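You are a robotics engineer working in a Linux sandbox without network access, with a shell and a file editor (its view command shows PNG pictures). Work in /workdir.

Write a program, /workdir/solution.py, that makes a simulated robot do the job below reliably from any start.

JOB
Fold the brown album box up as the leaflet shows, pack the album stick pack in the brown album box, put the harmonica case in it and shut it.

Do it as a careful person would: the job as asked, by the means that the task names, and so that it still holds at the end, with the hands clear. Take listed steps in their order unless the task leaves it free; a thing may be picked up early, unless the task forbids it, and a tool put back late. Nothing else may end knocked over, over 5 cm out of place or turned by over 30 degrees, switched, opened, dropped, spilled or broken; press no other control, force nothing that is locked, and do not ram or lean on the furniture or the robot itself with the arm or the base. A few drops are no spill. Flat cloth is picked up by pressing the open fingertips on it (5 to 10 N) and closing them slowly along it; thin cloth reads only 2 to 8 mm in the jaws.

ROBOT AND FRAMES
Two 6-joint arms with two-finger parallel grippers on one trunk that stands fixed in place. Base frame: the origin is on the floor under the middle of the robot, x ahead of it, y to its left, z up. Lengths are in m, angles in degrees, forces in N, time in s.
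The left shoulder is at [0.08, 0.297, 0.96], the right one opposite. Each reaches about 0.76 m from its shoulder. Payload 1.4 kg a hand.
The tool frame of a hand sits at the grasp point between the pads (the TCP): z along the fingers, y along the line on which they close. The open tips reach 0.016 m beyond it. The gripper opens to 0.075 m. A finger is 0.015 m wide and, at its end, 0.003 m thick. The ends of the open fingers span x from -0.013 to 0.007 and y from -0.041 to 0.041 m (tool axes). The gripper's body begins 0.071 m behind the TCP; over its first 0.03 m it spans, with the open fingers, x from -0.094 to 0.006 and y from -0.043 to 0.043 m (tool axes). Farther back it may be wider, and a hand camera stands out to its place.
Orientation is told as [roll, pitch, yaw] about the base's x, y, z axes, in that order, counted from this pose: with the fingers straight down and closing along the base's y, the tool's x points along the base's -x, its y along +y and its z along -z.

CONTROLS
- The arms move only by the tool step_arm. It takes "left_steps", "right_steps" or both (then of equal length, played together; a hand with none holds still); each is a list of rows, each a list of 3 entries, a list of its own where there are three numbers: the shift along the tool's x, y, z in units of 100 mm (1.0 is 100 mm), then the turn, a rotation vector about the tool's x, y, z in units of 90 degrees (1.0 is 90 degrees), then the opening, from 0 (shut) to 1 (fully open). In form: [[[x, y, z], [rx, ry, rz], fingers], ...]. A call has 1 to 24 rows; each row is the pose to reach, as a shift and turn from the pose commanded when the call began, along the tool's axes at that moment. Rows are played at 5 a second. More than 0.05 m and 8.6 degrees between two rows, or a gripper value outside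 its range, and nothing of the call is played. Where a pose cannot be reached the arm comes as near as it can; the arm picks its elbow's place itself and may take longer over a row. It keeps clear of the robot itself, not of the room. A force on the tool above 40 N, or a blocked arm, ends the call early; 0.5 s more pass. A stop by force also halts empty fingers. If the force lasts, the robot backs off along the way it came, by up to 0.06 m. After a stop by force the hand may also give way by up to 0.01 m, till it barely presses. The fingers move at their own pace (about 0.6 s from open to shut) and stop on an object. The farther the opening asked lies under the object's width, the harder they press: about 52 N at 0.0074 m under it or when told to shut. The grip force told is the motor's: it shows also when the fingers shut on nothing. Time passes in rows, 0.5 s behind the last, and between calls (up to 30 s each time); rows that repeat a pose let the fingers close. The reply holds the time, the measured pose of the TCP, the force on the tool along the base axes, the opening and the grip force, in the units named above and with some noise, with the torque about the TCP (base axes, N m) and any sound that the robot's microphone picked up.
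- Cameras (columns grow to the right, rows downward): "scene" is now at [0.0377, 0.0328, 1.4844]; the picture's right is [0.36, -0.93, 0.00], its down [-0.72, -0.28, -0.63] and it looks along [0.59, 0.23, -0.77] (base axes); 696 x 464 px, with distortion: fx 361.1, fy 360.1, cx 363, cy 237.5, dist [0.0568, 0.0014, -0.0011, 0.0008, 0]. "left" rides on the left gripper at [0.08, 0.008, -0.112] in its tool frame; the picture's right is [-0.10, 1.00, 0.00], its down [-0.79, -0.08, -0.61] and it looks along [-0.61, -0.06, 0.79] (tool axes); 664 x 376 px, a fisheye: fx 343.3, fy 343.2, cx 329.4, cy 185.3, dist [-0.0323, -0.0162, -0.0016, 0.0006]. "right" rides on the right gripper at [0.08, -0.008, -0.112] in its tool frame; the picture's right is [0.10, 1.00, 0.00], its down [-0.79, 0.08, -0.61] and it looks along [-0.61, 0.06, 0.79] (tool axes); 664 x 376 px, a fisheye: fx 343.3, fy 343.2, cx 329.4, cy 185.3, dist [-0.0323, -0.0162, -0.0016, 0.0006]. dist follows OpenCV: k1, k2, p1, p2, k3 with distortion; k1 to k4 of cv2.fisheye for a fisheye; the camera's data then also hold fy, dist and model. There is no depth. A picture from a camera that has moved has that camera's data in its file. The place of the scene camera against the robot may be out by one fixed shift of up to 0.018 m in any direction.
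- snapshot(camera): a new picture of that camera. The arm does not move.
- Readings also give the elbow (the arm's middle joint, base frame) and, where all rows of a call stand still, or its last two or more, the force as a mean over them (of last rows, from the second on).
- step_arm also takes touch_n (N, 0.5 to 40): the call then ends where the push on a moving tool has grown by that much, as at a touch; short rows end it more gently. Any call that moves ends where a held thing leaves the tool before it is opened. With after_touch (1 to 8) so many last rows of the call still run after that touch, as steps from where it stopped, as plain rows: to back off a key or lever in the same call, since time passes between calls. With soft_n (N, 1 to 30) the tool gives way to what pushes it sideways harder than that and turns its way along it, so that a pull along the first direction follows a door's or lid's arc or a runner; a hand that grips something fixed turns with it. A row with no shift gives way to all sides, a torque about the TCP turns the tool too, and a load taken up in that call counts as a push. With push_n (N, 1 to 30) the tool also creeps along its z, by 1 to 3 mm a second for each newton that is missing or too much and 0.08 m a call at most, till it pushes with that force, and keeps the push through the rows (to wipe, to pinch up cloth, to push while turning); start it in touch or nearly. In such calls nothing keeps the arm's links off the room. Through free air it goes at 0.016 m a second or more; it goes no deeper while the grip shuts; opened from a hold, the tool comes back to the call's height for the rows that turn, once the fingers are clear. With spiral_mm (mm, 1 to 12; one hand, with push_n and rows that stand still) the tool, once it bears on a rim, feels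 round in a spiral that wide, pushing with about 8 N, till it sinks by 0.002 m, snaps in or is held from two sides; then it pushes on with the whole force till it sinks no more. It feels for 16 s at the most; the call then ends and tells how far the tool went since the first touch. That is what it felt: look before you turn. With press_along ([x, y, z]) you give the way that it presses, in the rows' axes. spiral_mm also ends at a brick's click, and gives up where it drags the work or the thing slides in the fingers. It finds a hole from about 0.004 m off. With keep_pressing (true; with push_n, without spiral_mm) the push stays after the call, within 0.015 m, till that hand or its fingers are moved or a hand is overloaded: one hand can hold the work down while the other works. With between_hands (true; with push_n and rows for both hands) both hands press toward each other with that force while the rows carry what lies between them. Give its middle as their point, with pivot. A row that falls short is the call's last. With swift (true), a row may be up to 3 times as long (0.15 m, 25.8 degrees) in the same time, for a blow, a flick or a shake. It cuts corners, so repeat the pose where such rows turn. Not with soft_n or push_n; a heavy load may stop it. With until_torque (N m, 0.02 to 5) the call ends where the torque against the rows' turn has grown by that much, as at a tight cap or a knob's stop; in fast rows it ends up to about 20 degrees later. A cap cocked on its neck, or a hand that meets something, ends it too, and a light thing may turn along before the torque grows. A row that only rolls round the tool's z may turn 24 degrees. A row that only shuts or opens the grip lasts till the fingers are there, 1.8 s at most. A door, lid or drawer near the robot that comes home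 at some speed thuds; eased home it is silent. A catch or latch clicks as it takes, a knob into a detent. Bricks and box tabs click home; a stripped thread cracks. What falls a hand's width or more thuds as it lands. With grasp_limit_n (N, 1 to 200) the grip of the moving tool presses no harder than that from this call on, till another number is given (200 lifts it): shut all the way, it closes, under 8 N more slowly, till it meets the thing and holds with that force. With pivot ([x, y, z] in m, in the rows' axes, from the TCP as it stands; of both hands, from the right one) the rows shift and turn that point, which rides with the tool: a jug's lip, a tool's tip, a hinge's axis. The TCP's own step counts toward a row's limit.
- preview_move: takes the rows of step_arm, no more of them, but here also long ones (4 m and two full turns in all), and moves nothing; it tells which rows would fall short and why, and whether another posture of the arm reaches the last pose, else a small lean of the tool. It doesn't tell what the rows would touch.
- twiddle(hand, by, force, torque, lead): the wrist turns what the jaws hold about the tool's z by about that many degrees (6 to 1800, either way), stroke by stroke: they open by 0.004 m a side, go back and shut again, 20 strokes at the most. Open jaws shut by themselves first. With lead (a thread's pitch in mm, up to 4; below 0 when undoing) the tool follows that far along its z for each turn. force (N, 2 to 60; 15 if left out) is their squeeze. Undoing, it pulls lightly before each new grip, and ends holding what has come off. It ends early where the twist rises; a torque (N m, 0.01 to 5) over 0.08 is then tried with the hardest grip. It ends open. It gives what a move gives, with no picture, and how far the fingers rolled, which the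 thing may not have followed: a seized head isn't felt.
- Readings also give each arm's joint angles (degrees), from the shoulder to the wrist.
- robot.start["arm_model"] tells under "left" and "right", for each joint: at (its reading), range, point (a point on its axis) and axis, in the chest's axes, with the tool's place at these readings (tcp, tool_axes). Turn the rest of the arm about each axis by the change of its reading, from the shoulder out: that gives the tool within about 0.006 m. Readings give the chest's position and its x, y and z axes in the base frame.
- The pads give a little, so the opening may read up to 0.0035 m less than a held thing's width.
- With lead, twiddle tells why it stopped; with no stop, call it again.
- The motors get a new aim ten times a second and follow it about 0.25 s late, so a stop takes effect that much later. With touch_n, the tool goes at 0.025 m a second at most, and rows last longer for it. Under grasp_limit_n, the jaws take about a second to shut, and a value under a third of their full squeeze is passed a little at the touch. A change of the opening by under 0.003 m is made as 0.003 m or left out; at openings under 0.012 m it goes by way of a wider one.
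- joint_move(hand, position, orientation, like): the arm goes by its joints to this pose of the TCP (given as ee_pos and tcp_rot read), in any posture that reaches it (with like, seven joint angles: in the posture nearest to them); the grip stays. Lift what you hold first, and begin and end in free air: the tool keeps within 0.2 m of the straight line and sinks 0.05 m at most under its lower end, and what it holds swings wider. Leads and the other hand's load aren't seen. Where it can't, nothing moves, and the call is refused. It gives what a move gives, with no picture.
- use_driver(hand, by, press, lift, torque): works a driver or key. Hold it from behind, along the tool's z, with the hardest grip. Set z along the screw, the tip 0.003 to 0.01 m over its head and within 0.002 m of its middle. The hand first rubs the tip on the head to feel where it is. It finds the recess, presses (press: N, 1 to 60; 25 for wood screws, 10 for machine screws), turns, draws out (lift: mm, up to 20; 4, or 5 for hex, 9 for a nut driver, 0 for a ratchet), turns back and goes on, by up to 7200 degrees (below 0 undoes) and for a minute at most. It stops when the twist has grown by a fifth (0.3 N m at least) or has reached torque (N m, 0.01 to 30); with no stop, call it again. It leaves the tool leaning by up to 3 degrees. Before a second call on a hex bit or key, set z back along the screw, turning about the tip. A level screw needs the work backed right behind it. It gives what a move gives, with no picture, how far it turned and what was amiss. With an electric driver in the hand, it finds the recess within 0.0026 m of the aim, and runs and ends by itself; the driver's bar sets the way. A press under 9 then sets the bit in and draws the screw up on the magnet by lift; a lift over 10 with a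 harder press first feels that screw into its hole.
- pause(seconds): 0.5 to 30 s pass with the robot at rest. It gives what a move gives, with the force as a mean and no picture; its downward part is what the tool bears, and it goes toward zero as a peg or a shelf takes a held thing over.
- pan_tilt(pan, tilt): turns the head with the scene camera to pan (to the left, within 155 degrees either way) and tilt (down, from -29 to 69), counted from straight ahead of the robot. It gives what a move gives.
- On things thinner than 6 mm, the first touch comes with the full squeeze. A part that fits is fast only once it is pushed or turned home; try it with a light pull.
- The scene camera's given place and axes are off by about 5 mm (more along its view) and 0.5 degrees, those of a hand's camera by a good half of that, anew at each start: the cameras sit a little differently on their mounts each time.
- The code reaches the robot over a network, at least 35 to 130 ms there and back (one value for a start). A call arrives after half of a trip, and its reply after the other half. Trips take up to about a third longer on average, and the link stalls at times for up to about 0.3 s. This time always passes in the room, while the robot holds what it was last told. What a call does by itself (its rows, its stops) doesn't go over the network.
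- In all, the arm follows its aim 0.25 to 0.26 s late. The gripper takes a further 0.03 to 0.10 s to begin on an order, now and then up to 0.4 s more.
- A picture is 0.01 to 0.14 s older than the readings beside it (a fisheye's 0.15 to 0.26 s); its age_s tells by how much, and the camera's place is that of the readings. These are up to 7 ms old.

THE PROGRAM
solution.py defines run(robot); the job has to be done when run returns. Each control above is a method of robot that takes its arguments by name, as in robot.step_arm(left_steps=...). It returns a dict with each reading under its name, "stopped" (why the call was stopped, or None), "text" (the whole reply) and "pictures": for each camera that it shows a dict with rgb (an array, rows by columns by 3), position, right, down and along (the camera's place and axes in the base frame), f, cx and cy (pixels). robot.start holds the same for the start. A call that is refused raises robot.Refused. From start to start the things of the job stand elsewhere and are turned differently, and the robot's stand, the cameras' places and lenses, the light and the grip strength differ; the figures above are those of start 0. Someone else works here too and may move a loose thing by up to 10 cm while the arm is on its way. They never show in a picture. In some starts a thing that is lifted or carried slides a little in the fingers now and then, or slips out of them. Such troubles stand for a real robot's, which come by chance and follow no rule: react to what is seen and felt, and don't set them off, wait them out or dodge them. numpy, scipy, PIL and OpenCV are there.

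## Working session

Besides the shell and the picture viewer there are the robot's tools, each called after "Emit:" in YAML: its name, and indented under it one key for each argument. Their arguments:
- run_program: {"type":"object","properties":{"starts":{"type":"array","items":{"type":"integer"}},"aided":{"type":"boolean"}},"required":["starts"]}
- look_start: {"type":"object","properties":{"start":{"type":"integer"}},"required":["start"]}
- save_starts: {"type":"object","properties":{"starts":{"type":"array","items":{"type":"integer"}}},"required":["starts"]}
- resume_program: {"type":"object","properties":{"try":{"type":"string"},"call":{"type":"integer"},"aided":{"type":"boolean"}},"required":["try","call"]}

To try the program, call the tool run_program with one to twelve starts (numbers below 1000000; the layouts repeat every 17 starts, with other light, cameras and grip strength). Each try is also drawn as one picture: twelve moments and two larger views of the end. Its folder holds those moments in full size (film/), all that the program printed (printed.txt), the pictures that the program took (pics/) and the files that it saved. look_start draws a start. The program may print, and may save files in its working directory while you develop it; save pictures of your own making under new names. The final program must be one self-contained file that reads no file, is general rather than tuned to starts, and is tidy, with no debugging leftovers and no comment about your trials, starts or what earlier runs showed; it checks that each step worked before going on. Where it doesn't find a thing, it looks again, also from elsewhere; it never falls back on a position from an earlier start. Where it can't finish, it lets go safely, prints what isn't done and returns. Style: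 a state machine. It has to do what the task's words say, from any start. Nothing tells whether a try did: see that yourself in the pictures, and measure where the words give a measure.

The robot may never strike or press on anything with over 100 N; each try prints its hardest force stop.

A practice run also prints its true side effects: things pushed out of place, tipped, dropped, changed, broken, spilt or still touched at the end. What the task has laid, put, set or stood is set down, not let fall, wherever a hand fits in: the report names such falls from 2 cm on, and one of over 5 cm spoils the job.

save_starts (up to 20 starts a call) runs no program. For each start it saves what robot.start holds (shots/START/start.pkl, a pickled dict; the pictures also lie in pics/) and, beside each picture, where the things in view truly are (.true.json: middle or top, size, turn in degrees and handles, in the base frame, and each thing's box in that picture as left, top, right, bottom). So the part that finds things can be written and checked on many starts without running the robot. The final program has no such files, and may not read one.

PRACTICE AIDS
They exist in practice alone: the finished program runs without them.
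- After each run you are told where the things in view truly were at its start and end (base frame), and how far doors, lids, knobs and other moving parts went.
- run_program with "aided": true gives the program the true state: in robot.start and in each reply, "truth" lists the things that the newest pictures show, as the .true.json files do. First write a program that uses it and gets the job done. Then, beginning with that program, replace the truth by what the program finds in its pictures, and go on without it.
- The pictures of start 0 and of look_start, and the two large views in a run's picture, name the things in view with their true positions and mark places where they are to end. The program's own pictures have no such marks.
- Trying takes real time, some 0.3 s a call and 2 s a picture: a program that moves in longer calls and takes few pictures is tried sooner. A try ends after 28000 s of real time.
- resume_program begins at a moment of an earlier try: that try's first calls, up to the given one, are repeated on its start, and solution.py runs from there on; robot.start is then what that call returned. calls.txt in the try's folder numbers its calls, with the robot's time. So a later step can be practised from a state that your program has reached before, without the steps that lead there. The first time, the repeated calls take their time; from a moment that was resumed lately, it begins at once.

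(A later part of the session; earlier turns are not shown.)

View /tmp/m.png

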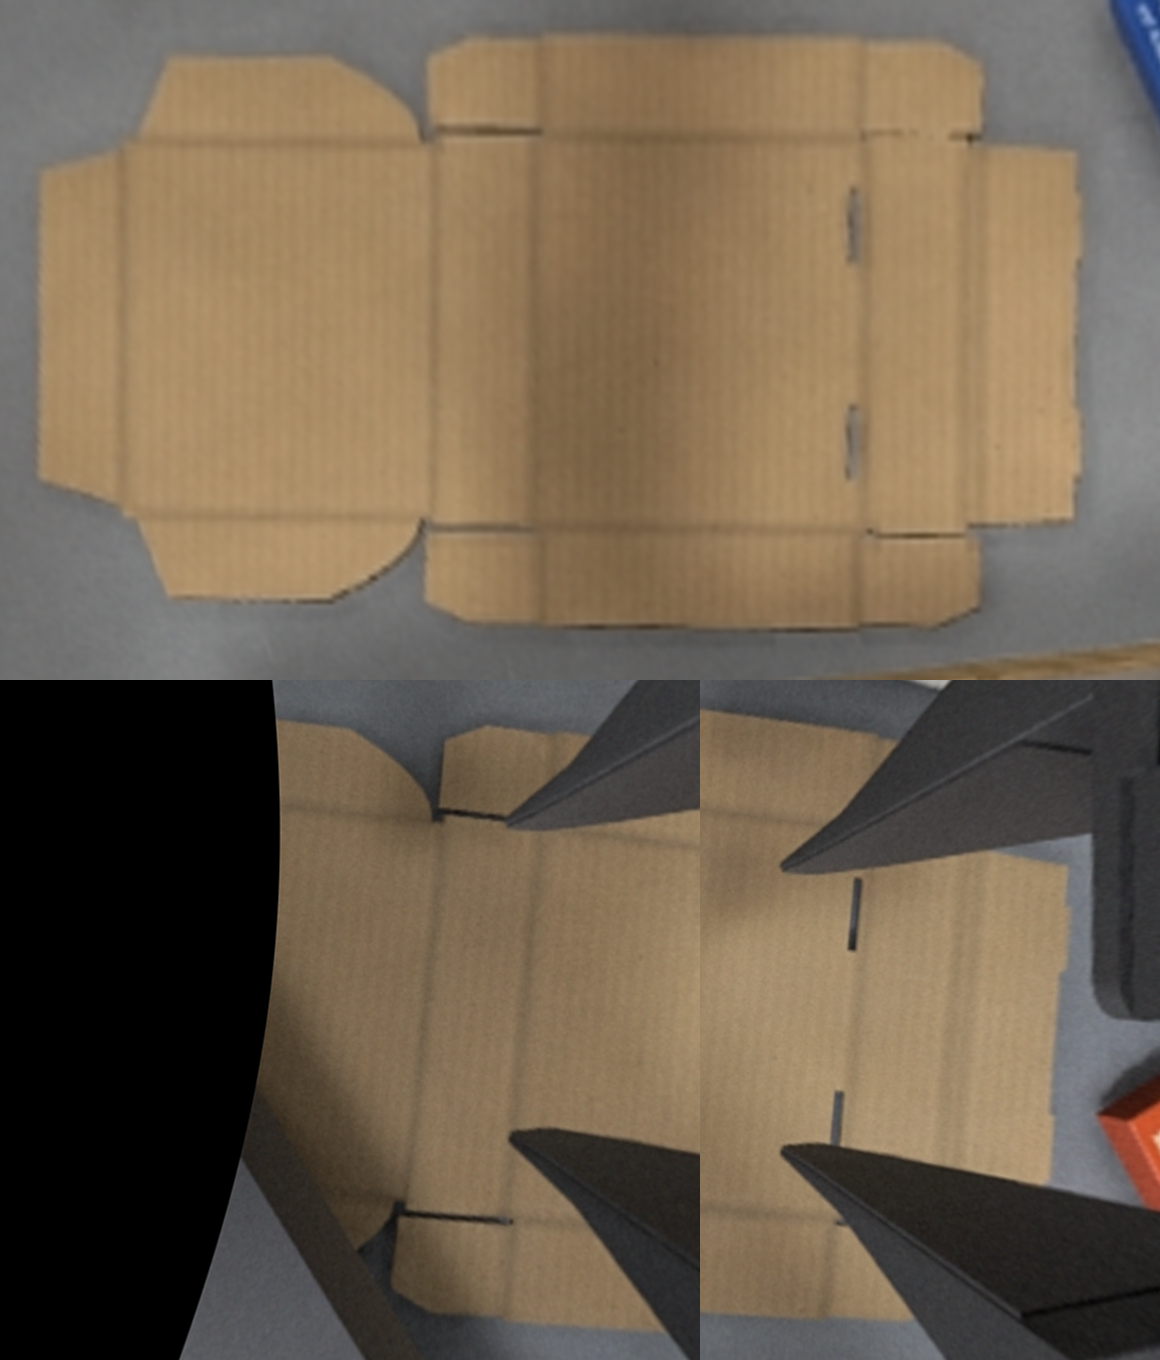

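```bash
cd /workdir/dev && cat > base1.py <<'E'
TIP=np.array([-0.003,0,0.016]); ZT=0.74
def Rz(a): return Rot.from_euler('z',a,degrees=True).as_matrix()
def Ry(a): return Rot.from_euler('y',a,degrees=True).as_matrix()
def Rx(a): return Rot.from_euler('x',a,degrees=True).as_matrix()
def ori(az,tilt=0,roll=0): return Rz(az)@Ry(-tilt)@Rz(roll)@R0
LOG=open('log.txt','w') if __name__!='base1' else None
np.set_printoptions(precision=4,suppress=True,linewidth=200)
def P(*a): print(*a,file=LOG,flush=True)
class Rig:
    def __init__(s,robot):
        s.robot=robot; s.r=robot.start; s.n=0
        s.cmd={h:s.meas(h) for h in BASE}; s.grip={h:min(1,s.r[h+'_gripper_width']/0.075) for h in BASE}
    def meas(s,h): return np.array(s.r[h+'_ee_pos']),rpy2R(s.r[h+'_tcp_rot'])
    def tip(s,h): p,R=s.meas(h); return p+R@TIP
    def call(s,name,**k):
        s.n+=1; s.r=getattr(s.robot,name)(**k); return s.r
    def snap(s,c):
        s.n+=1; r=s.robot.snapshot(camera=c); s.truth=r.get('truth'); return r['pictures'][c]
    def jm(s,h,tip,R):
        p=np.array(tip)-R@TIP
        s.call('joint_move',hand=h,position=p.tolist(),orientation=R2rpy(R).tolist()); s.cmd[h]=(p,R)
    def dense(s,h,way,v,w):
        p,R=s.cmd[h]; t=p+R@TIP; g=s.grip[h]; out=[]
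        for wp in way:
            t1=np.array(wp[0],float) if wp[0] is not None else t; R1=wp[1] if len(wp)>1 and wp[1] is not None else R; g1=wp[2] if len(wp)>2 else g
            rv=Rot.from_matrix(R.T@R1).as_rotvec()
            n=max(1,int(np.ceil(max(np.linalg.norm(t1-t)/(v*0.2),np.degrees(np.linalg.norm(rv))/(w*0.2)))))
            for i in range(1,n+1):
                Ri=R@Rot.from_rotvec(rv*i/n).as_matrix(); out.append((t+(t1-t)*i/n-Ri@TIP,Ri,g+(g1-g)*i/n))
            t,R,g=t1,R1,g1
        return out
    def go(s,v=0.15,w=40,opts={},**ways):
        D={h:s.dense(h,way,v,w) for h,way in ways.items()}
        n=max(map(len,D.values()))
        for h in D:
            D[h]+=[D[h][-1]]*(n-len(D[h]))
            m=min(margin(h,p,R) for p,R,g in D[h])
            if m<0: P('!! margin',h,m,ik(h,*D[h][-1][:2]))
        for i in range(0,n,24):
            k={}
            for h in D:
                p0,Rc=s.cmd[h]
                k[h+'_steps']=[[(Rc.T@(p-p0)*10).tolist(),(Rot.from_matrix(Rc.T@R).as_rotvec()/(np.pi/2)).tolist(),float(np.clip(g,0,1))] for p,R,g in D[h][i:i+24]]
            r=s.call('step_arm',**k,**opts)
            for h in D:
                p,R,g=D[h][i:i+24][-1]; s.cmd[h]=(p,R); s.grip[h]=g
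            if r['stopped']:
                P('STOP',r['stopped'])
                for h in D: s.cmd[h]=s.meas(h)
                return r
        return r
class Frame:
    def __init__(s,c,yaw): s.c=np.array([c[0],c[1],ZT]); s.yaw=yaw; s.R=Rz(yaw)
    def __call__(s,x,y,z): return s.c+s.R@np.array([x,y,z])/1000
    def inv(s,p): return s.R.T@(np.array(p)-s.c)*1000
def things(tr):
    tr=tr['things'] if isinstance(tr,dict) else tr
    return {t['name'].replace('brown album box','').strip() or 'box':t for t in tr}
def state(tr):
    T=things(tr)
    return ' '.join('%s=%s'%(''.join(w[0] for w in k.split()) if k!='lid' else 'lid',t['now']) for k,t in sorted(T.items()) if 'now' in t and abs(t['now'])>0.5)+(' box %s %s t%s'%(T['box']['centre'],T['box']['yaw'],T['box']['tilt']) if 'box' in T else '')
E
cat > e1.py <<'E'
def run(robot):
    g=Rig(robot); T=things(robot.start['truth']); B=Frame(T['box']['centre'],T['box']['yaw'])
    def rep(tag,h='left'):
        p,R=g.cmd[h]
        P(g.n,tag,'t',g.r['time'],'tip',B.inv(g.tip(h)).round(1),'cmd',B.inv(p+R@TIP).round(1),'F',(B.R.T@g.r[h+'_contact_force']).round(1),state(g.r['truth']))
    RL=ori(B.yaw,5); RR=ori(B.yaw,45,-70)
    g.jm('left',B(165,0,100),RL); g.jm('right',B(-40,0,100),RR)
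    g.snap('scene'); g.snap('left')
    g.go(left=[(B(165,0,15),RL,0)],right=[(B(-40,0,15),RR,0)]); rep('above'); rep('above','right')
    g.snap('left')
    for z in (8,4,0,-4,-8,-14,-20):
        g.go(right=[(B(-40,0,z),)]); rep('hold','right')
    for z in (8,4,0,-4,-8):
        g.go(left=[(B(165,0,z),)]); rep('down')
    for x in (155,148,142,136):
        g.go(left=[(B(x,0,-4),)],v=0.04); rep('in')
    g.snap('left')
    for x,z in ((134,2),(132,8),(130,14),(126,20),(120,26)):
        g.go(left=[(B(x,0,z),)],v=0.04); rep('up')
    g.snap('left'); g.snap('scene')
    for x in (110,100,90,80,70,60):
        g.go(left=[(B(x,0,30),)],v=0.06); rep('fold %d'%x)
        g.go(left=[(B(135,0,30),)],v=0.1); rep('   back')
    g.snap('left'); g.snap('scene')
    for i in range(3): g.call('pause',seconds=3); rep('wait')
E
cat base0.py base1.py e1.py > ../solution.py
```

```text
(no output)
```

Emit:
run_program:
  starts: [15]
  aided: true

```text
start 15: the program ran to its end; ended at 52 s after 47 calls; force stops 0; side effects: merch box is still touched; picture: runs/006_start15/film.png
truly, at the start (base frame, m): brown album box middle [0.42, 0.071, 0.741], turned 44.0 degrees; album stick pack middle [0.562, -0.223, 0.749], turned 72.0 degrees; brown album box inside top [0.419, 0.072, 0.743], turned 44.0 degrees; harmonica case middle [0.596, -0.094, 0.751], turned 129.0 degrees; brown album box left back ear middle [0.26, 0.062, 0.741], turned to 0.0 degrees (shut 90.0, open 0.0); brown album box left lid wing middle [0.194, 0.144, 0.741], turned to 0.0 degrees (shut 90.0, open 0.0); brown album box back wall middle [0.346, 0.147, 0.741], turned to -0.0 degrees (shut 90.0, open 0.0); brown album box left side middle [0.334, -0.014, 0.741], turned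 to 0.0 degrees (shut 90.0, open 0.0); brown album box lid middle [0.275, 0.219, 0.741], turned to 0.0 degrees (shut 90.0, open 0.0); brown album box lid flap middle [0.208, 0.288, 0.741], turned to 0.0 degrees (shut 90.0, open 0.0); brown album box left front ear middle [0.409, -0.09, 0.741], turned to -0.0 degrees (shut 90.0, open 0.0); brown album box right back ear middle [0.433, 0.231, 0.741], turned to 0.0 degrees (shut 90.0, open 0.0); brown album box right lid wing middle [0.352, 0.299, 0.741], turned to 0.0 degrees (shut 90.0, open 0.0); brown album box front wall middle [0.495, -0.005, 0.741], turned to -0.0 degrees (shut 90.0, open 0.0); brown album box right side middle [0.507, 0.156, 0.741], turned to 0.0 degrees (shut 90.0, open 0.0); brown album box wall top middle [0.514, -0.025, 0.741], turned to -0.0 degrees (shut 90.0, open 0.0)
truly, at the end (base frame, m): brown album box middle [0.425, 0.077, 0.741], turned 45.0 degrees; album stick pack middle [0.562, -0.223, 0.749], turned 72.0 degrees; brown album box inside top [0.424, 0.078, 0.743], turned 45.0 degrees; harmonica case middle [0.596, -0.094, 0.751], turned 129.0 degrees; brown album box right side middle [0.511, 0.162, 0.741], turned to 0.0 degrees (shut 90.0, open 0.0); brown album box left side middle [0.339, -0.009, 0.742], turned to 0.0 degrees (shut 90.0, open 0.0); brown album box front wall middle [0.5, 0.002, 0.741], turned to 0.0 degrees (shut 90.0, open 0.0); brown album box right front ear middle [0.586, 0.086, 0.742], turned to 0.0 degrees (shut 90.0, open 0.0); brown album box back wall middle [0.35, 0.152, 0.741], turned to 0.0 degrees (shut 90.0, open 0.0); brown album box right back ear middle [0.436, 0.237, 0.742], turned to 0.0 degrees (shut 90.0, open 0.0); brown album box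 left front ear middle [0.415, -0.085, 0.742], turned to -0.0 degrees (shut 90.0, open 0.0); brown album box wall top middle [0.519, -0.018, 0.742], turned to -0.0 degrees (shut 90.0, open 0.0); brown album box left back ear middle [0.264, 0.066, 0.742], turned to 0.0 degrees (shut 90.0, open 0.0); brown album box inner wall middle [0.539, -0.038, 0.742], turned to -0.0 degrees (shut 90.0, open 0.0); album box leaflet middle [0.575, 0.327, 0.873], turned -43.0 degrees; brown album box lid middle [0.278, 0.224, 0.742], turned to -0.0 degrees (shut 90.0, open 0.0)
truly, parts that move: brown album box left back ear turns from 90 (shut) to 0 (open) degrees: 0 at the start, 0 to 0 on the way, 0 at the end; brown album box left lid wing turns from 90 (shut) to 0 (open) degrees: 0 at the start, 0 to 0 on the way, 0 at the end; brown album box back wall turns from 90 (shut) to 0 (open) degrees: -0 at the start, -0 to -0 on the way, 0 at the end; brown album box left side turns from 90 (shut) to 0 (open) degrees: 0 at the start, 0 to 0 on the way, 0 at the end; brown album box lid turns from 90 (shut) to 0 (open) degrees: 0 at the start, 0 to 0 on the way, -0 at the end; brown album box lid flap turns from 90 (shut) to 0 (open) degrees: 0 at the start, 0 to 0 on the way, 0 at the end; brown album box left front ear turns from 90 (shut) to 0 (open) degrees: -0 at the start, -0 to -0 on the way, -0 at the end; brown album box right back ear turns from 90 (shut) to 0 (open) degrees: 0 at the start, 0 to 0 on the way, 0 at the end
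```

```bash
cd /workdir/runs; cat $(ls -d * | tail -1)/log.txt
```

```text
5 above t 4.6 tip [165.1  -6.5  38.5] cmd [165.   0.  15.] F [-3.4  2.6  6.1]  box [0.42, 0.071, 0.741] 44.0 t0
5 above t 4.6 tip [-38.1  -0.4  20.3] cmd [-40.   0.  15.] F [-0.3 -0.4  2.1]  box [0.42, 0.071, 0.741] 44.0 t0
7 hold t 5.6 tip [-37.5   0.2  14.7] cmd [-40.   0.   8.] F [-0.8  0.2  0.6]  box [0.42, 0.071, 0.741] 44.0 t0
8 hold t 6.5 tip [-35.    0.5  14.7] cmd [-40.   0.   4.] F [-1.1  0.4  1.9]  box [0.422, 0.073, 0.741] 45.0 t0
9 hold t 7.3 tip [-32.3   0.2  14.4] cmd [-40.   0.   0.] F [-2.9 -0.4  3.6]  box [0.423, 0.075, 0.741] 45.0 t0
10 hold t 8.2 tip [-29.5   0.2  14.4] cmd [-40.   0.  -4.] F [-1.2  0.3  3.3]  box [0.425, 0.077, 0.741] 45.0 t0
11 hold t 9.0 tip [-25.7   0.3  14.4] cmd [-40.   0.  -8.] F [-0.3  0.6  3.3]  box [0.425, 0.077, 0.741] 45.0 t0
12 hold t 9.9 tip [-20.   -0.2  14.4] cmd [-40.   0. -14.] F [-1.2  0.2  3.5]  box [0.425, 0.077, 0.741] 45.0 t0
13 hold t 10.7 tip [-16.1   1.2  13.9] cmd [-40.   0. -20.] F [-4.3 -0.   8.8]  box [0.425, 0.077, 0.741] 45.0 t0
14 down t 11.6 tip [164.7  -5.8  35.9] cmd [165.   0.   8.] F [-1.3  0.2  6.3]  box [0.425, 0.077, 0.741] 45.0 t0
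15 down t 12.5 tip [164.   -5.8  29.1] cmd [165.   0.   4.] F [-1.8 -1.4  6.6]  box [0.425, 0.077, 0.741] 45.0 t0
16 down t 13.4 tip [164.   -5.7  28.5] cmd [165.   0.   0.] F [-4.6  1.8  6. ]  box [0.425, 0.077, 0.741] 45.0 t0
17 down t 14.2 tip [163.8  -7.4  16.3] cmd [165.   0.  -4.] F [-1.6 -0.1  3.5]  box [0.425, 0.077, 0.741] 45.0 t0
18 down t 15.1 tip [163.9  -7.3  16.1] cmd [165.   0.  -8.] F [-3.3 -0.4  4.7]  box [0.425, 0.077, 0.741] 45.0 t0
19 in t 16.2 tip [155.2  -2.3   4.1] cmd [155.  -0.  -4.] F [ 3.  -3.5  3.4]  box [0.425, 0.077, 0.741] 45.0 t0
20 in t 17.1 tip [153.5  -3.1   3.9] cmd [148.  -0.  -4.] F [ 2.3 -2.2  3.5]  box [0.425, 0.077, 0.741] 45.0 t0
21 in t 17.9 tip [153.   -3.1   3.9] cmd [142.  -0.  -4.] F [ 3.9 -2.4  2.7]  box [0.425, 0.077, 0.741] 45.0 t0
22 in t 18.8 tip [152.4  -3.2   4. ] cmd [136.  -0.  -4.] F [ 3.4 -2.6  3.8]  box [0.425, 0.077, 0.741] 45.0 t0
24 up t 19.8 tip [148.8  -3.8   4.6] cmd [134.   0.   2.] F [ 4.5 -5.1  1.4]  box [0.425, 0.077, 0.741] 45.0 t0
25 up t 20.6 tip [139.9  -3.    4.8] cmd [132.  -0.   8.] F [ 1.6 -1.4  0.2]  box [0.425, 0.077, 0.741] 45.0 t0
26 up t 21.5 tip [136.    1.5   4.9] cmd [130.  -0.  14.] F [ 1.4 -1.9 -0.3]  box [0.425, 0.077, 0.741] 45.0 t0
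27 up t 22.4 tip [131.9   0.5  11.7] cmd [126.  -0.  20.] F [ 3.2 -3.6 -0.7]  box [0.425, 0.077, 0.741] 45.0 t0
28 up t 23.4 tip [124.4   1.6  18.1] cmd [120.   0.  26.] F [ 2.5 -1.7 -1. ]  box [0.425, 0.077, 0.741] 45.0 t0
31 fold 110 t 24.6 tip [114.1   0.5  23. ] cmd [110.   0.  30.] F [ 1.4 -3.  -0.6]  box [0.425, 0.077, 0.741] 45.0 t0
32    back t 25.6 tip [136.7  -3.3  36.3] cmd [135.  -0.  30.] F [-2.7  2.5  0.7]  box [0.425, 0.077, 0.741] 45.0 t0
33 fold 100 t 26.9 tip [100.7   4.7  22.8] cmd [100.  -0.  30.] F [ 1.  -1.4 -0.1]  box [0.425, 0.077, 0.741] 45.0 t0
34    back t 27.9 tip [136.2  -5.6  36.8] cmd [135.  -0.  30.] F [-1.1  0.3 -0.2]  box [0.425, 0.077, 0.741] 45.0 t0
35 fold 90 t 29.4 tip [90.7  5.4 23.4] cmd [90.  0. 30.] F [ 2.3 -3.6 -0.8]  box [0.425, 0.077, 0.741] 45.0 t0
36    back t 30.6 tip [134.6  -1.4  33. ] cmd [135.  -0.  30.] F [-3.2  3.1  0.3]  box [0.425, 0.077, 0.741] 45.0 t0
37 fold 80 t 32.3 tip [81.9  5.4 23.2] cmd [80.  0. 30.] F [ 1.7 -3.7 -1.2]  box [0.425, 0.077, 0.741] 45.0 t0
38    back t 33.5 tip [135.1  -0.6  32.7] cmd [135.  -0.  30.] F [-2.5  3.5  0.5]  box [0.425, 0.077, 0.741] 45.0 t0
39 fold 70 t 35.4 tip [71.   4.7 23.9] cmd [70. -0. 30.] F [ 2.3 -3.4 -1. ]  box [0.425, 0.077, 0.741] 45.0 t0
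40    back t 36.8 tip [135.   -1.6  33.7] cmd [135.  -0.  30.] F [-1.4  3.  -0.2]  box [0.425, 0.077, 0.741] 45.0 t0
41 fold 60 t 38.9 tip [60.4  5.6 24.3] cmd [60.  0. 30.] F [ 1.6 -4.1 -0.2]  box [0.425, 0.077, 0.741] 45.0 t0
42    back t 40.3 tip [135.3  -2.   33.8] cmd [135.  -0.  30.] F [-2.6  3.6  1.1]  box [0.425, 0.077, 0.741] 45.0 t0
45 wait t 44.3 tip [136.   -2.4  33.9] cmd [135.  -0.  30.] F [-2.2  2.3 -0.1]  box [0.425, 0.077, 0.741] 45.0 t0
46 wait t 47.9 tip [136.2  -2.5  33.9] cmd [135.  -0.  30.] F [-1.   2.   1.5]  box [0.425, 0.077, 0.741] 45.0 t0
47 wait t 51.5 tip [136.4  -2.5  33.8] cmd [135.  -0.  30.] F [-1.9  1.1  0.6]  box [0.425, 0.077, 0.741] 45.0 t0
```

```bash
cd /workdir/dev; cat > mont.py <<'E'
import sys,glob,cv2,numpy as np,os
# usage: mont.py run cols scale name...   (names: 004_left, film/03, or a glob)
if os.path.exists('/tmp/m.png'): os.remove('/tmp/m.png')
run=sorted(glob.glob('/workdir/runs/%s*'%(sys.argv[1] if sys.argv[1]!='-' else '')))[-1]; cols=int(sys.argv[2]); sc=float(sys.argv[3])
ims=[]
for n in sys.argv[4:]:
    crop=None
    if ':' in n: n,c=n.split(':'); crop=list(map(int,c.split(',')))
    fs=sorted(glob.glob(f'{run}/pics/{n}.png')+glob.glob(f'{run}/{n}.png')+glob.glob(f'{run}/{n}.jpg'))
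    for f in fs:
        im=cv2.imread(f)
        if '/pics/' in f and 'scene' not in f: im=cv2.rotate(im,cv2.ROTATE_180)
        if crop: im=im[crop[1]:crop[3],crop[0]:crop[2]]
        im=cv2.resize(im,None,fx=sc,fy=sc,interpolation=cv2.INTER_AREA if sc<1 else cv2.INTER_CUBIC)
        cv2.putText(im,os.path.basename(f)[:-4],(3,14),0,0.5,(0,255,255),1); ims.append(im)
W=max(i.shape[1] for i in ims); rows=[]
for k in range(0,len(ims),cols):
    g=ims[k:k+cols]; H=max(i.shape[0] for i in g); r=np.zeros((H,W*cols,3),np.uint8)
    for j,i in enumerate(g): r[:i.shape[0],j*W:j*W+i.shape[1]]=i
    rows.append(r)
cv2.imwrite('/tmp/m.png',np.vstack(rows))
E
ls ../runs/006*/film ../runs/006*/pics; ls -la --time-style=full-iso ../runs/006*; python3 mont.py 006 2 0.9 003_scene 006_left 023_left 044_scene
```

```text
../runs/006_start15/film:
00_0s.png
01_3s.png
02_9s.png
03_14s.png
04_20s.png
05_24s.png
06_29s.png
07_35s.png
08_40s.png
09_41s.png
10_48s.png
11_52s.png

../runs/006_start15/pics:
000_left.json
000_left.png
000_right.json
000_right.png
000_scene.json
000_scene.png
003_scene.json
003_scene.png
004_left.json
004_left.png
006_left.json
006_left.png
025_left.json
025_left.png
032_left.json
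032_left.png
033_scene.json
033_scene.png
048_left.json
048_left.png
050_scene.json
050_scene.png
total 1528
drwxr-xr-x 4 agent agent    4096 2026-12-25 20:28:53.682637070 +0000 .
drwxr-xr-x 7 agent agent    4096 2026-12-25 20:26:21.298630642 +0000 ..
-rw-r--r-- 1 agent agent     867 1970-01-01 00:00:00.000000000 +0000 calls.txt
drwxr-xr-x 2 agent agent    4096 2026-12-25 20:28:53.674637069 +0000 film
-rw-r--r-- 1 agent agent 1527245 1970-01-01 00:00:00.000000000 +0000 film.png
-rw-r--r-- 1 agent agent    4314 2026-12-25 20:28:13.917868533 +0000 log.txt
drwxr-xr-x 2 agent agent    4096 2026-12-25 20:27:50.628413335 +0000 pics
-rw-r--r-- 1 agent agent       0 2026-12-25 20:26:21.666698585 +0000 printed.txt
-rw-r--r-- 1 agent agent    7125 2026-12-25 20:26:21.303604915 +0000 solution.py
```

View /tmp/m.png

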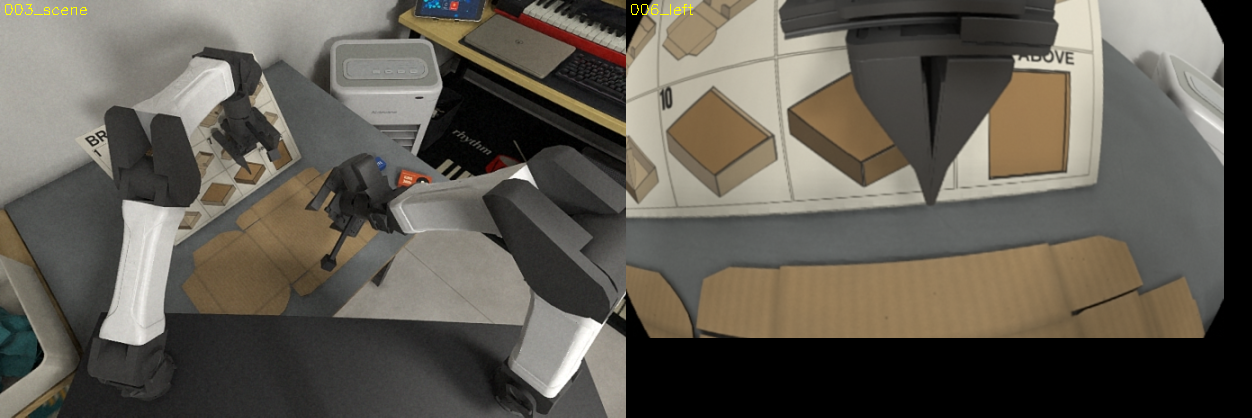

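View /workdir/runs/006_start15/film.png

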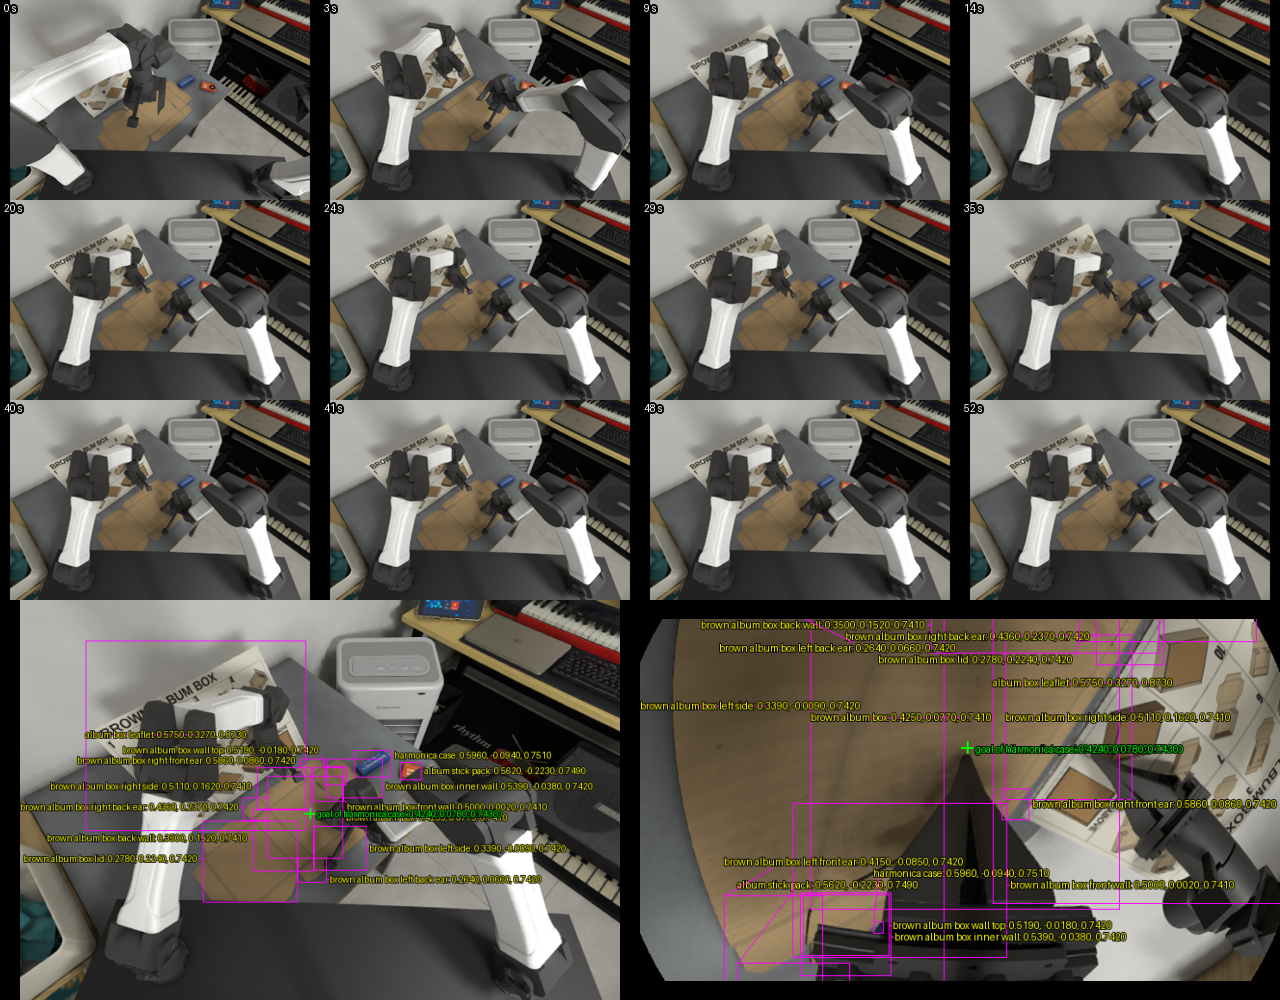

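```bash
cd /workdir/dev; rm -f /tmp/m.png; cat > t.py <<'E'
from tools import *
c=loadpic('../runs/005_start4/pics/025_scene.png')
p=np.array([0.2556, 0.0822, 1.2604]); R=rpy2R([88.2, -44.2, 0.6])
print(R.T@(np.array(c['position'])-p))
out=[]
for y in (-0.04,):
    xs=np.arange(-0.13,0.11,0.0004); zs=np.arange(-0.26,0.04,0.0004)
    Z,X=np.meshgrid(zs,xs)
    Pp=np.stack([X,0*X+y,Z],-1)@R.T+p
    uv=project(c,Pp).astype(np.float32)
    im=cv2.remap(c['rgb'][:,:,::-1],uv[...,0],uv[...,1],cv2.INTER_CUBIC)
    im=(255*(im/255.)**0.6).astype(np.uint8)
    for x in np.arange(-0.12,0.11,0.02):
        for z in np.arange(-0.24,0.04,0.02): cv2.circle(im,(int((z+0.26)/0.0004),int((x+0.13)/0.0004)),3 if abs(x)+abs(z)<1e-6 else 1,(0,0,255),-1)
    out.append(im)
a=cv2.rotate(cv2.imread('../runs/006_start15/pics/006_left.png'),cv2.ROTATE_180)[:300,150:500]
b=cv2.rotate(cv2.imread('../runs/004_start4/pics/003_left.png'),cv2.ROTATE_180)[:300,100:450]
g=lambda im:(255*(im/255.)**0.6).astype(np.uint8)
out.append(g(np.vstack([a,b])))
cv2.imwrite('/tmp/m.png',np.hstack([o[:600] for o in out]))
E
python3 t.py
```

```text
[-0.015  0.308 -0.09 ]
```

View /tmp/m.png

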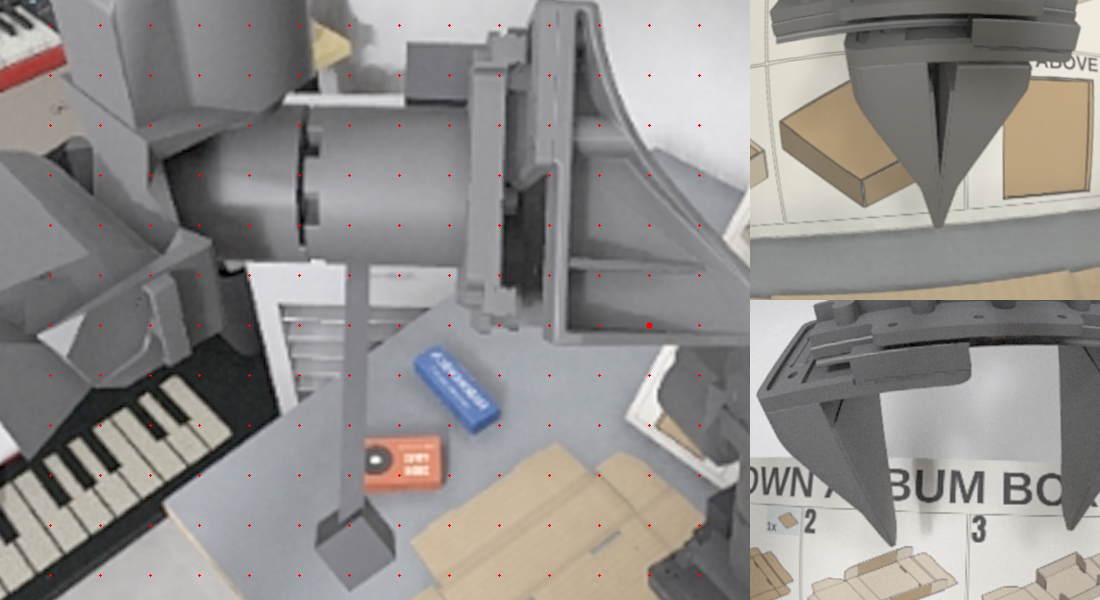

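```bash
cd /workdir/dev && python3 - <<'E'
s=open('base1.py').read()
s=s.replace("""        s.n+=1; s.r=getattr(s.robot,name)(**k); return s.r
""","""        s.n+=1; s.r=getattr(s.robot,name)(**k); return s.r
    def rec(s,tag=''):
        d={k:v for k,v in s.r.items() if k not in('text','pictures')}; d['cmd']={h:(p.tolist(),R.tolist()) for h,(p,R) in s.cmd.items()}; d['n']=s.n; d['tag']=tag
        with open('rec.jsonl','a') as f: f.write(json.dumps(d)+'\\n')
""")
open('base1.py','w').write(s)
E
cat > e1.py <<'E'
def run(robot):
    g=Rig(robot); T=things(robot.start['truth']); B=Frame(T['box']['centre'],T['box']['yaw'])
    def rep(tag,h='right'):
        p,R=g.cmd[h]; g.rec(tag)
        P(g.n,tag,'tip',B.inv(g.tip(h)).round(1),'cmd',B.inv(p+R@TIP).round(1),'F',(B.R.T@g.r[h+'_contact_force']).round(1),state(g.r['truth']))
    g.call('pan_tilt',pan=0,tilt=45)
    zz=unit([0.3,1.,0.3]); cam=np.array([0.04,0.03,1.48]); tip=np.array([0.17,0.03,1.36])
    v=unit(tip-cam); zz=unit(zz-v*(zz@v)); x=np.cross(v,zz)
    for xx in (x,-x,v,-v):
        R=np.c_[xx,np.cross(zz,xx),zz]
        if margin('right',tip-R@TIP,R)>0:
            try:
                g.jm('right',tip,R); g.call('pause',seconds=0.5); g.snap('scene'); g.rec('view')
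            except robot.Refused as e: P(e)
    g.call('pan_tilt',pan=10,tilt=60)
    RL=ori(B.yaw-90,5); RR=ori(B.yaw+180-0,0)
    RR=ori(B.yaw,0,0)
    g.jm('left',B(30,0,100),RL); g.jm('right',B(-175,0,100),ori(B.yaw+90,0))
    RR=ori(B.yaw+90,0)
    g.go(left=[(B(30,0,10),RL,0)],right=[(B(-175,0,15),RR,0)]); rep('above','left'); rep('above')
    g.snap('scene')
    for z in (0,-6,-12,-18):
        g.go(left=[(B(30,0,z),)]); rep('hold','left')
    for z in (6,0,-6):
        g.go(right=[(B(-175,0,z),)]); rep('down')
    for x in (-155,-145,-135,-128):
        g.go(right=[(B(x,0,-5),)],v=0.04); rep('in')
    g.snap('right')
    for x,z in ((-128,4),(-128,12),(-125,20),(-118,28)):
        g.go(right=[(B(x,0,z),)],v=0.04); rep('up')
    g.snap('right'); g.snap('scene')
    for x in (-105,-90,-75,-60):
        g.go(right=[(B(x,0,32),)],v=0.06); rep('fold %d'%x)
        g.go(right=[(B(-140,0,28),)],v=0.1); rep('   back')
    g.snap('scene')
    for i in range(2): g.call('pause',seconds=3); rep('wait')
E
cat base0.py base1.py e1.py > ../solution.py
```

```text
(no output)
```

Emit:
run_program:
  starts: [15,2]
  aided: true

```text
start 15: the program ran to its end; ended at 47 s after 41 calls; force stops 1, the hardest at 40 N; side effects: none; picture: runs/007_start15/film.png
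truly, at the start (base frame, m): brown album box middle [0.42, 0.071, 0.741], turned 44.0 degrees; album stick pack middle [0.562, -0.223, 0.749], turned 72.0 degrees; brown album box inside top [0.419, 0.072, 0.743], turned 44.0 degrees; harmonica case middle [0.596, -0.094, 0.751], turned 129.0 degrees; brown album box left back ear middle [0.26, 0.062, 0.741], turned to 0.0 degrees (shut 90.0, open 0.0); brown album box left lid wing middle [0.194, 0.144, 0.741], turned to 0.0 degrees (shut 90.0, open 0.0); brown album box back wall middle [0.346, 0.147, 0.741], turned to -0.0 degrees (shut 90.0, open 0.0); brown album box left side middle [0.334, -0.014, 0.741], turned to 0.0 degrees (shut 90.0, open 0.0); brown album box lid middle [0.275, 0.219, 0.741], turned to 0.0 degrees (shut 90.0, open 0.0); brown album box lid flap middle [0.208, 0.288, 0.741], turned to 0.0 degrees (shut 90.0, open 0.0); brown album box left front ear middle [0.409, -0.09, 0.741], turned to -0.0 degrees (shut 90.0, open 0.0); brown album box right back ear middle [0.433, 0.231, 0.741], turned to 0.0 degrees (shut 90.0, open 0.0); brown album box right lid wing middle [0.352, 0.299, 0.741], turned to 0.0 degrees (shut 90.0, open 0.0); brown album box front wall middle [0.495, -0.005, 0.741], turned to -0.0 degrees (shut 90.0, open 0.0); brown album box right side middle [0.507, 0.156, 0.741], turned to 0.0 degrees (shut 90.0, open 0.0); brown album box wall top middle [0.514, -0.025, 0.741], turned to -0.0 degrees (shut 90.0, open 0.0)
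truly, at the end (base frame, m): brown album box middle [0.42, 0.071, 0.741], turned 44.0 degrees; album stick pack middle [0.562, -0.223, 0.749], turned 72.0 degrees; brown album box inside top [0.419, 0.072, 0.743], turned 44.0 degrees; harmonica case middle [0.596, -0.094, 0.751], turned 129.0 degrees; brown album box right side middle [0.507, 0.156, 0.741], turned to 0.0 degrees (shut 90.0, open 0.0); brown album box back wall middle [0.346, 0.147, 0.741], turned to -0.0 degrees (shut 90.0, open 0.0); brown album box front wall middle [0.495, -0.005, 0.741], turned to -0.0 degrees (shut 90.0, open 0.0); brown album box right back ear middle [0.433, 0.231, 0.741], turned to 0.0 degrees (shut 90.0, open 0.0); brown album box wall top middle [0.514, -0.025, 0.741], turned to -0.0 degrees (shut 90.0, open 0.0); brown album box right front ear middle [0.582, 0.079, 0.741], turned to -0.0 degrees (shut 90.0, open 0.0); brown album box left side middle [0.334, -0.014, 0.741], turned to 0.0 degrees (shut 90.0, open 0.0); brown album box inner wall middle [0.533, -0.044, 0.741], turned to 0.0 degrees (shut 90.0, open 0.0); brown album box left back ear middle [0.26, 0.062, 0.741], turned to 0.0 degrees (shut 90.0, open 0.0); brown album box left front ear middle [0.409, -0.09, 0.741], turned to -0.0 degrees (shut 90.0, open 0.0); brown album box lid middle [0.275, 0.219, 0.741], turned to 0.0 degrees (shut 90.0, open 0.0); brown album box right lid wing middle [0.352, 0.299, 0.741], turned to 0.0 degrees (shut 90.0, open 0.0)
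truly, parts that move: brown album box left back ear turns from 90 (shut) to 0 (open) degrees: 0 at the start, 0 to 0 on the way, 0 at the end; brown album box left lid wing turns from 90 (shut) to 0 (open) degrees: 0 at the start, 0 to 0 on the way, 0 at the end; brown album box back wall turns from 90 (shut) to 0 (open) degrees: -0 at the start, -0 to -0 on the way, -0 at the end; brown album box left side turns from 90 (shut) to 0 (open) degrees: 0 at the start, 0 to 0 on the way, 0 at the end; brown album box lid turns from 90 (shut) to 0 (open) degrees: 0 at the start, 0 to 0 on the way, 0 at the end; brown album box lid flap turns from 90 (shut) to 0 (open) degrees: 0 at the start, 0 to 0 on the way, 0 at the end; brown album box left front ear turns from 90 (shut) to 0 (open) degrees: -0 at the start, -0 to -0 on the way, -0 at the end; brown album box right back ear turns from 90 (shut) to 0 (open) degrees: 0 at the start, 0 to 0 on the way, 0 at the end

start 2: the program ran to its end; ended at 45 s after 41 calls; force stops 0; side effects: none; picture: runs/007_start2/film.png
truly, at the start (base frame, m): brown album box middle [0.349, 0.063, 0.741], turned 42.0 degrees; album stick pack middle [0.506, -0.15, 0.749], turned 166.0 degrees; brown album box inside top [0.348, 0.064, 0.743], turned 42.0 degrees; harmonica case middle [0.6, -0.013, 0.751], turned 167.0 degrees; brown album box back wall middle [0.278, 0.142, 0.741], turned to -0.0 degrees (shut 90.0, open 0.0); brown album box left front ear middle [0.331, -0.098, 0.741], turned to -0.0 degrees (shut 90.0, open 0.0); brown album box right side middle [0.439, 0.144, 0.741], turned to 0.0 degrees (shut 90.0, open 0.0); brown album box left side middle [0.259, -0.018, 0.741], turned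 to 0.0 degrees (shut 90.0, open 0.0); brown album box right back ear middle [0.368, 0.222, 0.741], turned to 0.0 degrees (shut 90.0, open 0.0); brown album box left back ear middle [0.188, 0.06, 0.741], turned to 0.0 degrees (shut 90.0, open 0.0); brown album box front wall middle [0.42, -0.016, 0.741], turned to -0.0 degrees (shut 90.0, open 0.0); brown album box inner wall middle [0.457, -0.057, 0.741], turned to 0.0 degrees (shut 90.0, open 0.0); brown album box lid middle [0.21, 0.217, 0.741], turned to 0.0 degrees (shut 90.0, open 0.0); brown album box wall top middle [0.439, -0.037, 0.741], turned to -0.0 degrees (shut 90.0, open 0.0); brown album box right front ear middle [0.511, 0.064, 0.741], turned to -0.0 degrees (shut 90.0, open 0.0); brown album box right lid wing middle [0.29, 0.293, 0.741], turned to 0.0 degrees (shut 90.0, open 0.0)
truly, at the end (base frame, m): brown album box middle [0.349, 0.063, 0.741], turned 42.0 degrees; album stick pack middle [0.506, -0.15, 0.749], turned 166.0 degrees; brown album box inside top [0.348, 0.064, 0.743], turned 42.0 degrees; harmonica case middle [0.6, -0.013, 0.751], turned 167.0 degrees; brown album box right side middle [0.439, 0.144, 0.741], turned to 0.0 degrees (shut 90.0, open 0.0); brown album box back wall middle [0.278, 0.142, 0.741], turned to -0.0 degrees (shut 90.0, open 0.0); brown album box left side middle [0.259, -0.018, 0.741], turned to 0.0 degrees (shut 90.0, open 0.0); brown album box front wall middle [0.42, -0.016, 0.741], turned to -0.0 degrees (shut 90.0, open 0.0); brown album box right back ear middle [0.368, 0.222, 0.741], turned to 0.0 degrees (shut 90.0, open 0.0); brown album box left front ear middle [0.331, -0.098, 0.741], turned to -0.0 degrees (shut 90.0, open 0.0); brown album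 box right front ear middle [0.511, 0.064, 0.741], turned to -0.0 degrees (shut 90.0, open 0.0); brown album box wall top middle [0.439, -0.037, 0.741], turned to -0.0 degrees (shut 90.0, open 0.0); brown album box left back ear middle [0.188, 0.06, 0.741], turned to 0.0 degrees (shut 90.0, open 0.0); brown album box inner wall middle [0.457, -0.057, 0.741], turned to 0.0 degrees (shut 90.0, open 0.0); brown album box lid middle [0.21, 0.217, 0.741], turned to 0.0 degrees (shut 90.0, open 0.0); brown album box right lid wing middle [0.29, 0.293, 0.741], turned to 0.0 degrees (shut 90.0, open 0.0)
truly, parts that move: brown album box back wall turns from 90 (shut) to 0 (open) degrees: -0 at the start, -0 to -0 on the way, -0 at the end; brown album box left front ear turns from 90 (shut) to 0 (open) degrees: -0 at the start, -0 to -0 on the way, -0 at the end; brown album box right side turns from 90 (shut) to 0 (open) degrees: 0 at the start, 0 to 0 on the way, 0 at the end; brown album box left side turns from 90 (shut) to 0 (open) degrees: 0 at the start, 0 to 0 on the way, 0 at the end; brown album box right back ear turns from 90 (shut) to 0 (open) degrees: 0 at the start, 0 to 0 on the way, 0 at the end; brown album box left back ear turns from 90 (shut) to 0 (open) degrees: 0 at the start, 0 to 0 on the way, 0 at the end; brown album box front wall turns from 90 (shut) to 0 (open) degrees: -0 at the start, -0 to -0 on the way, -0 at the end; brown album box inner wall turns from 90 (shut) to 0 (open) degrees: 0 at the start, 0 to 0 on the way, 0 at the end
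```

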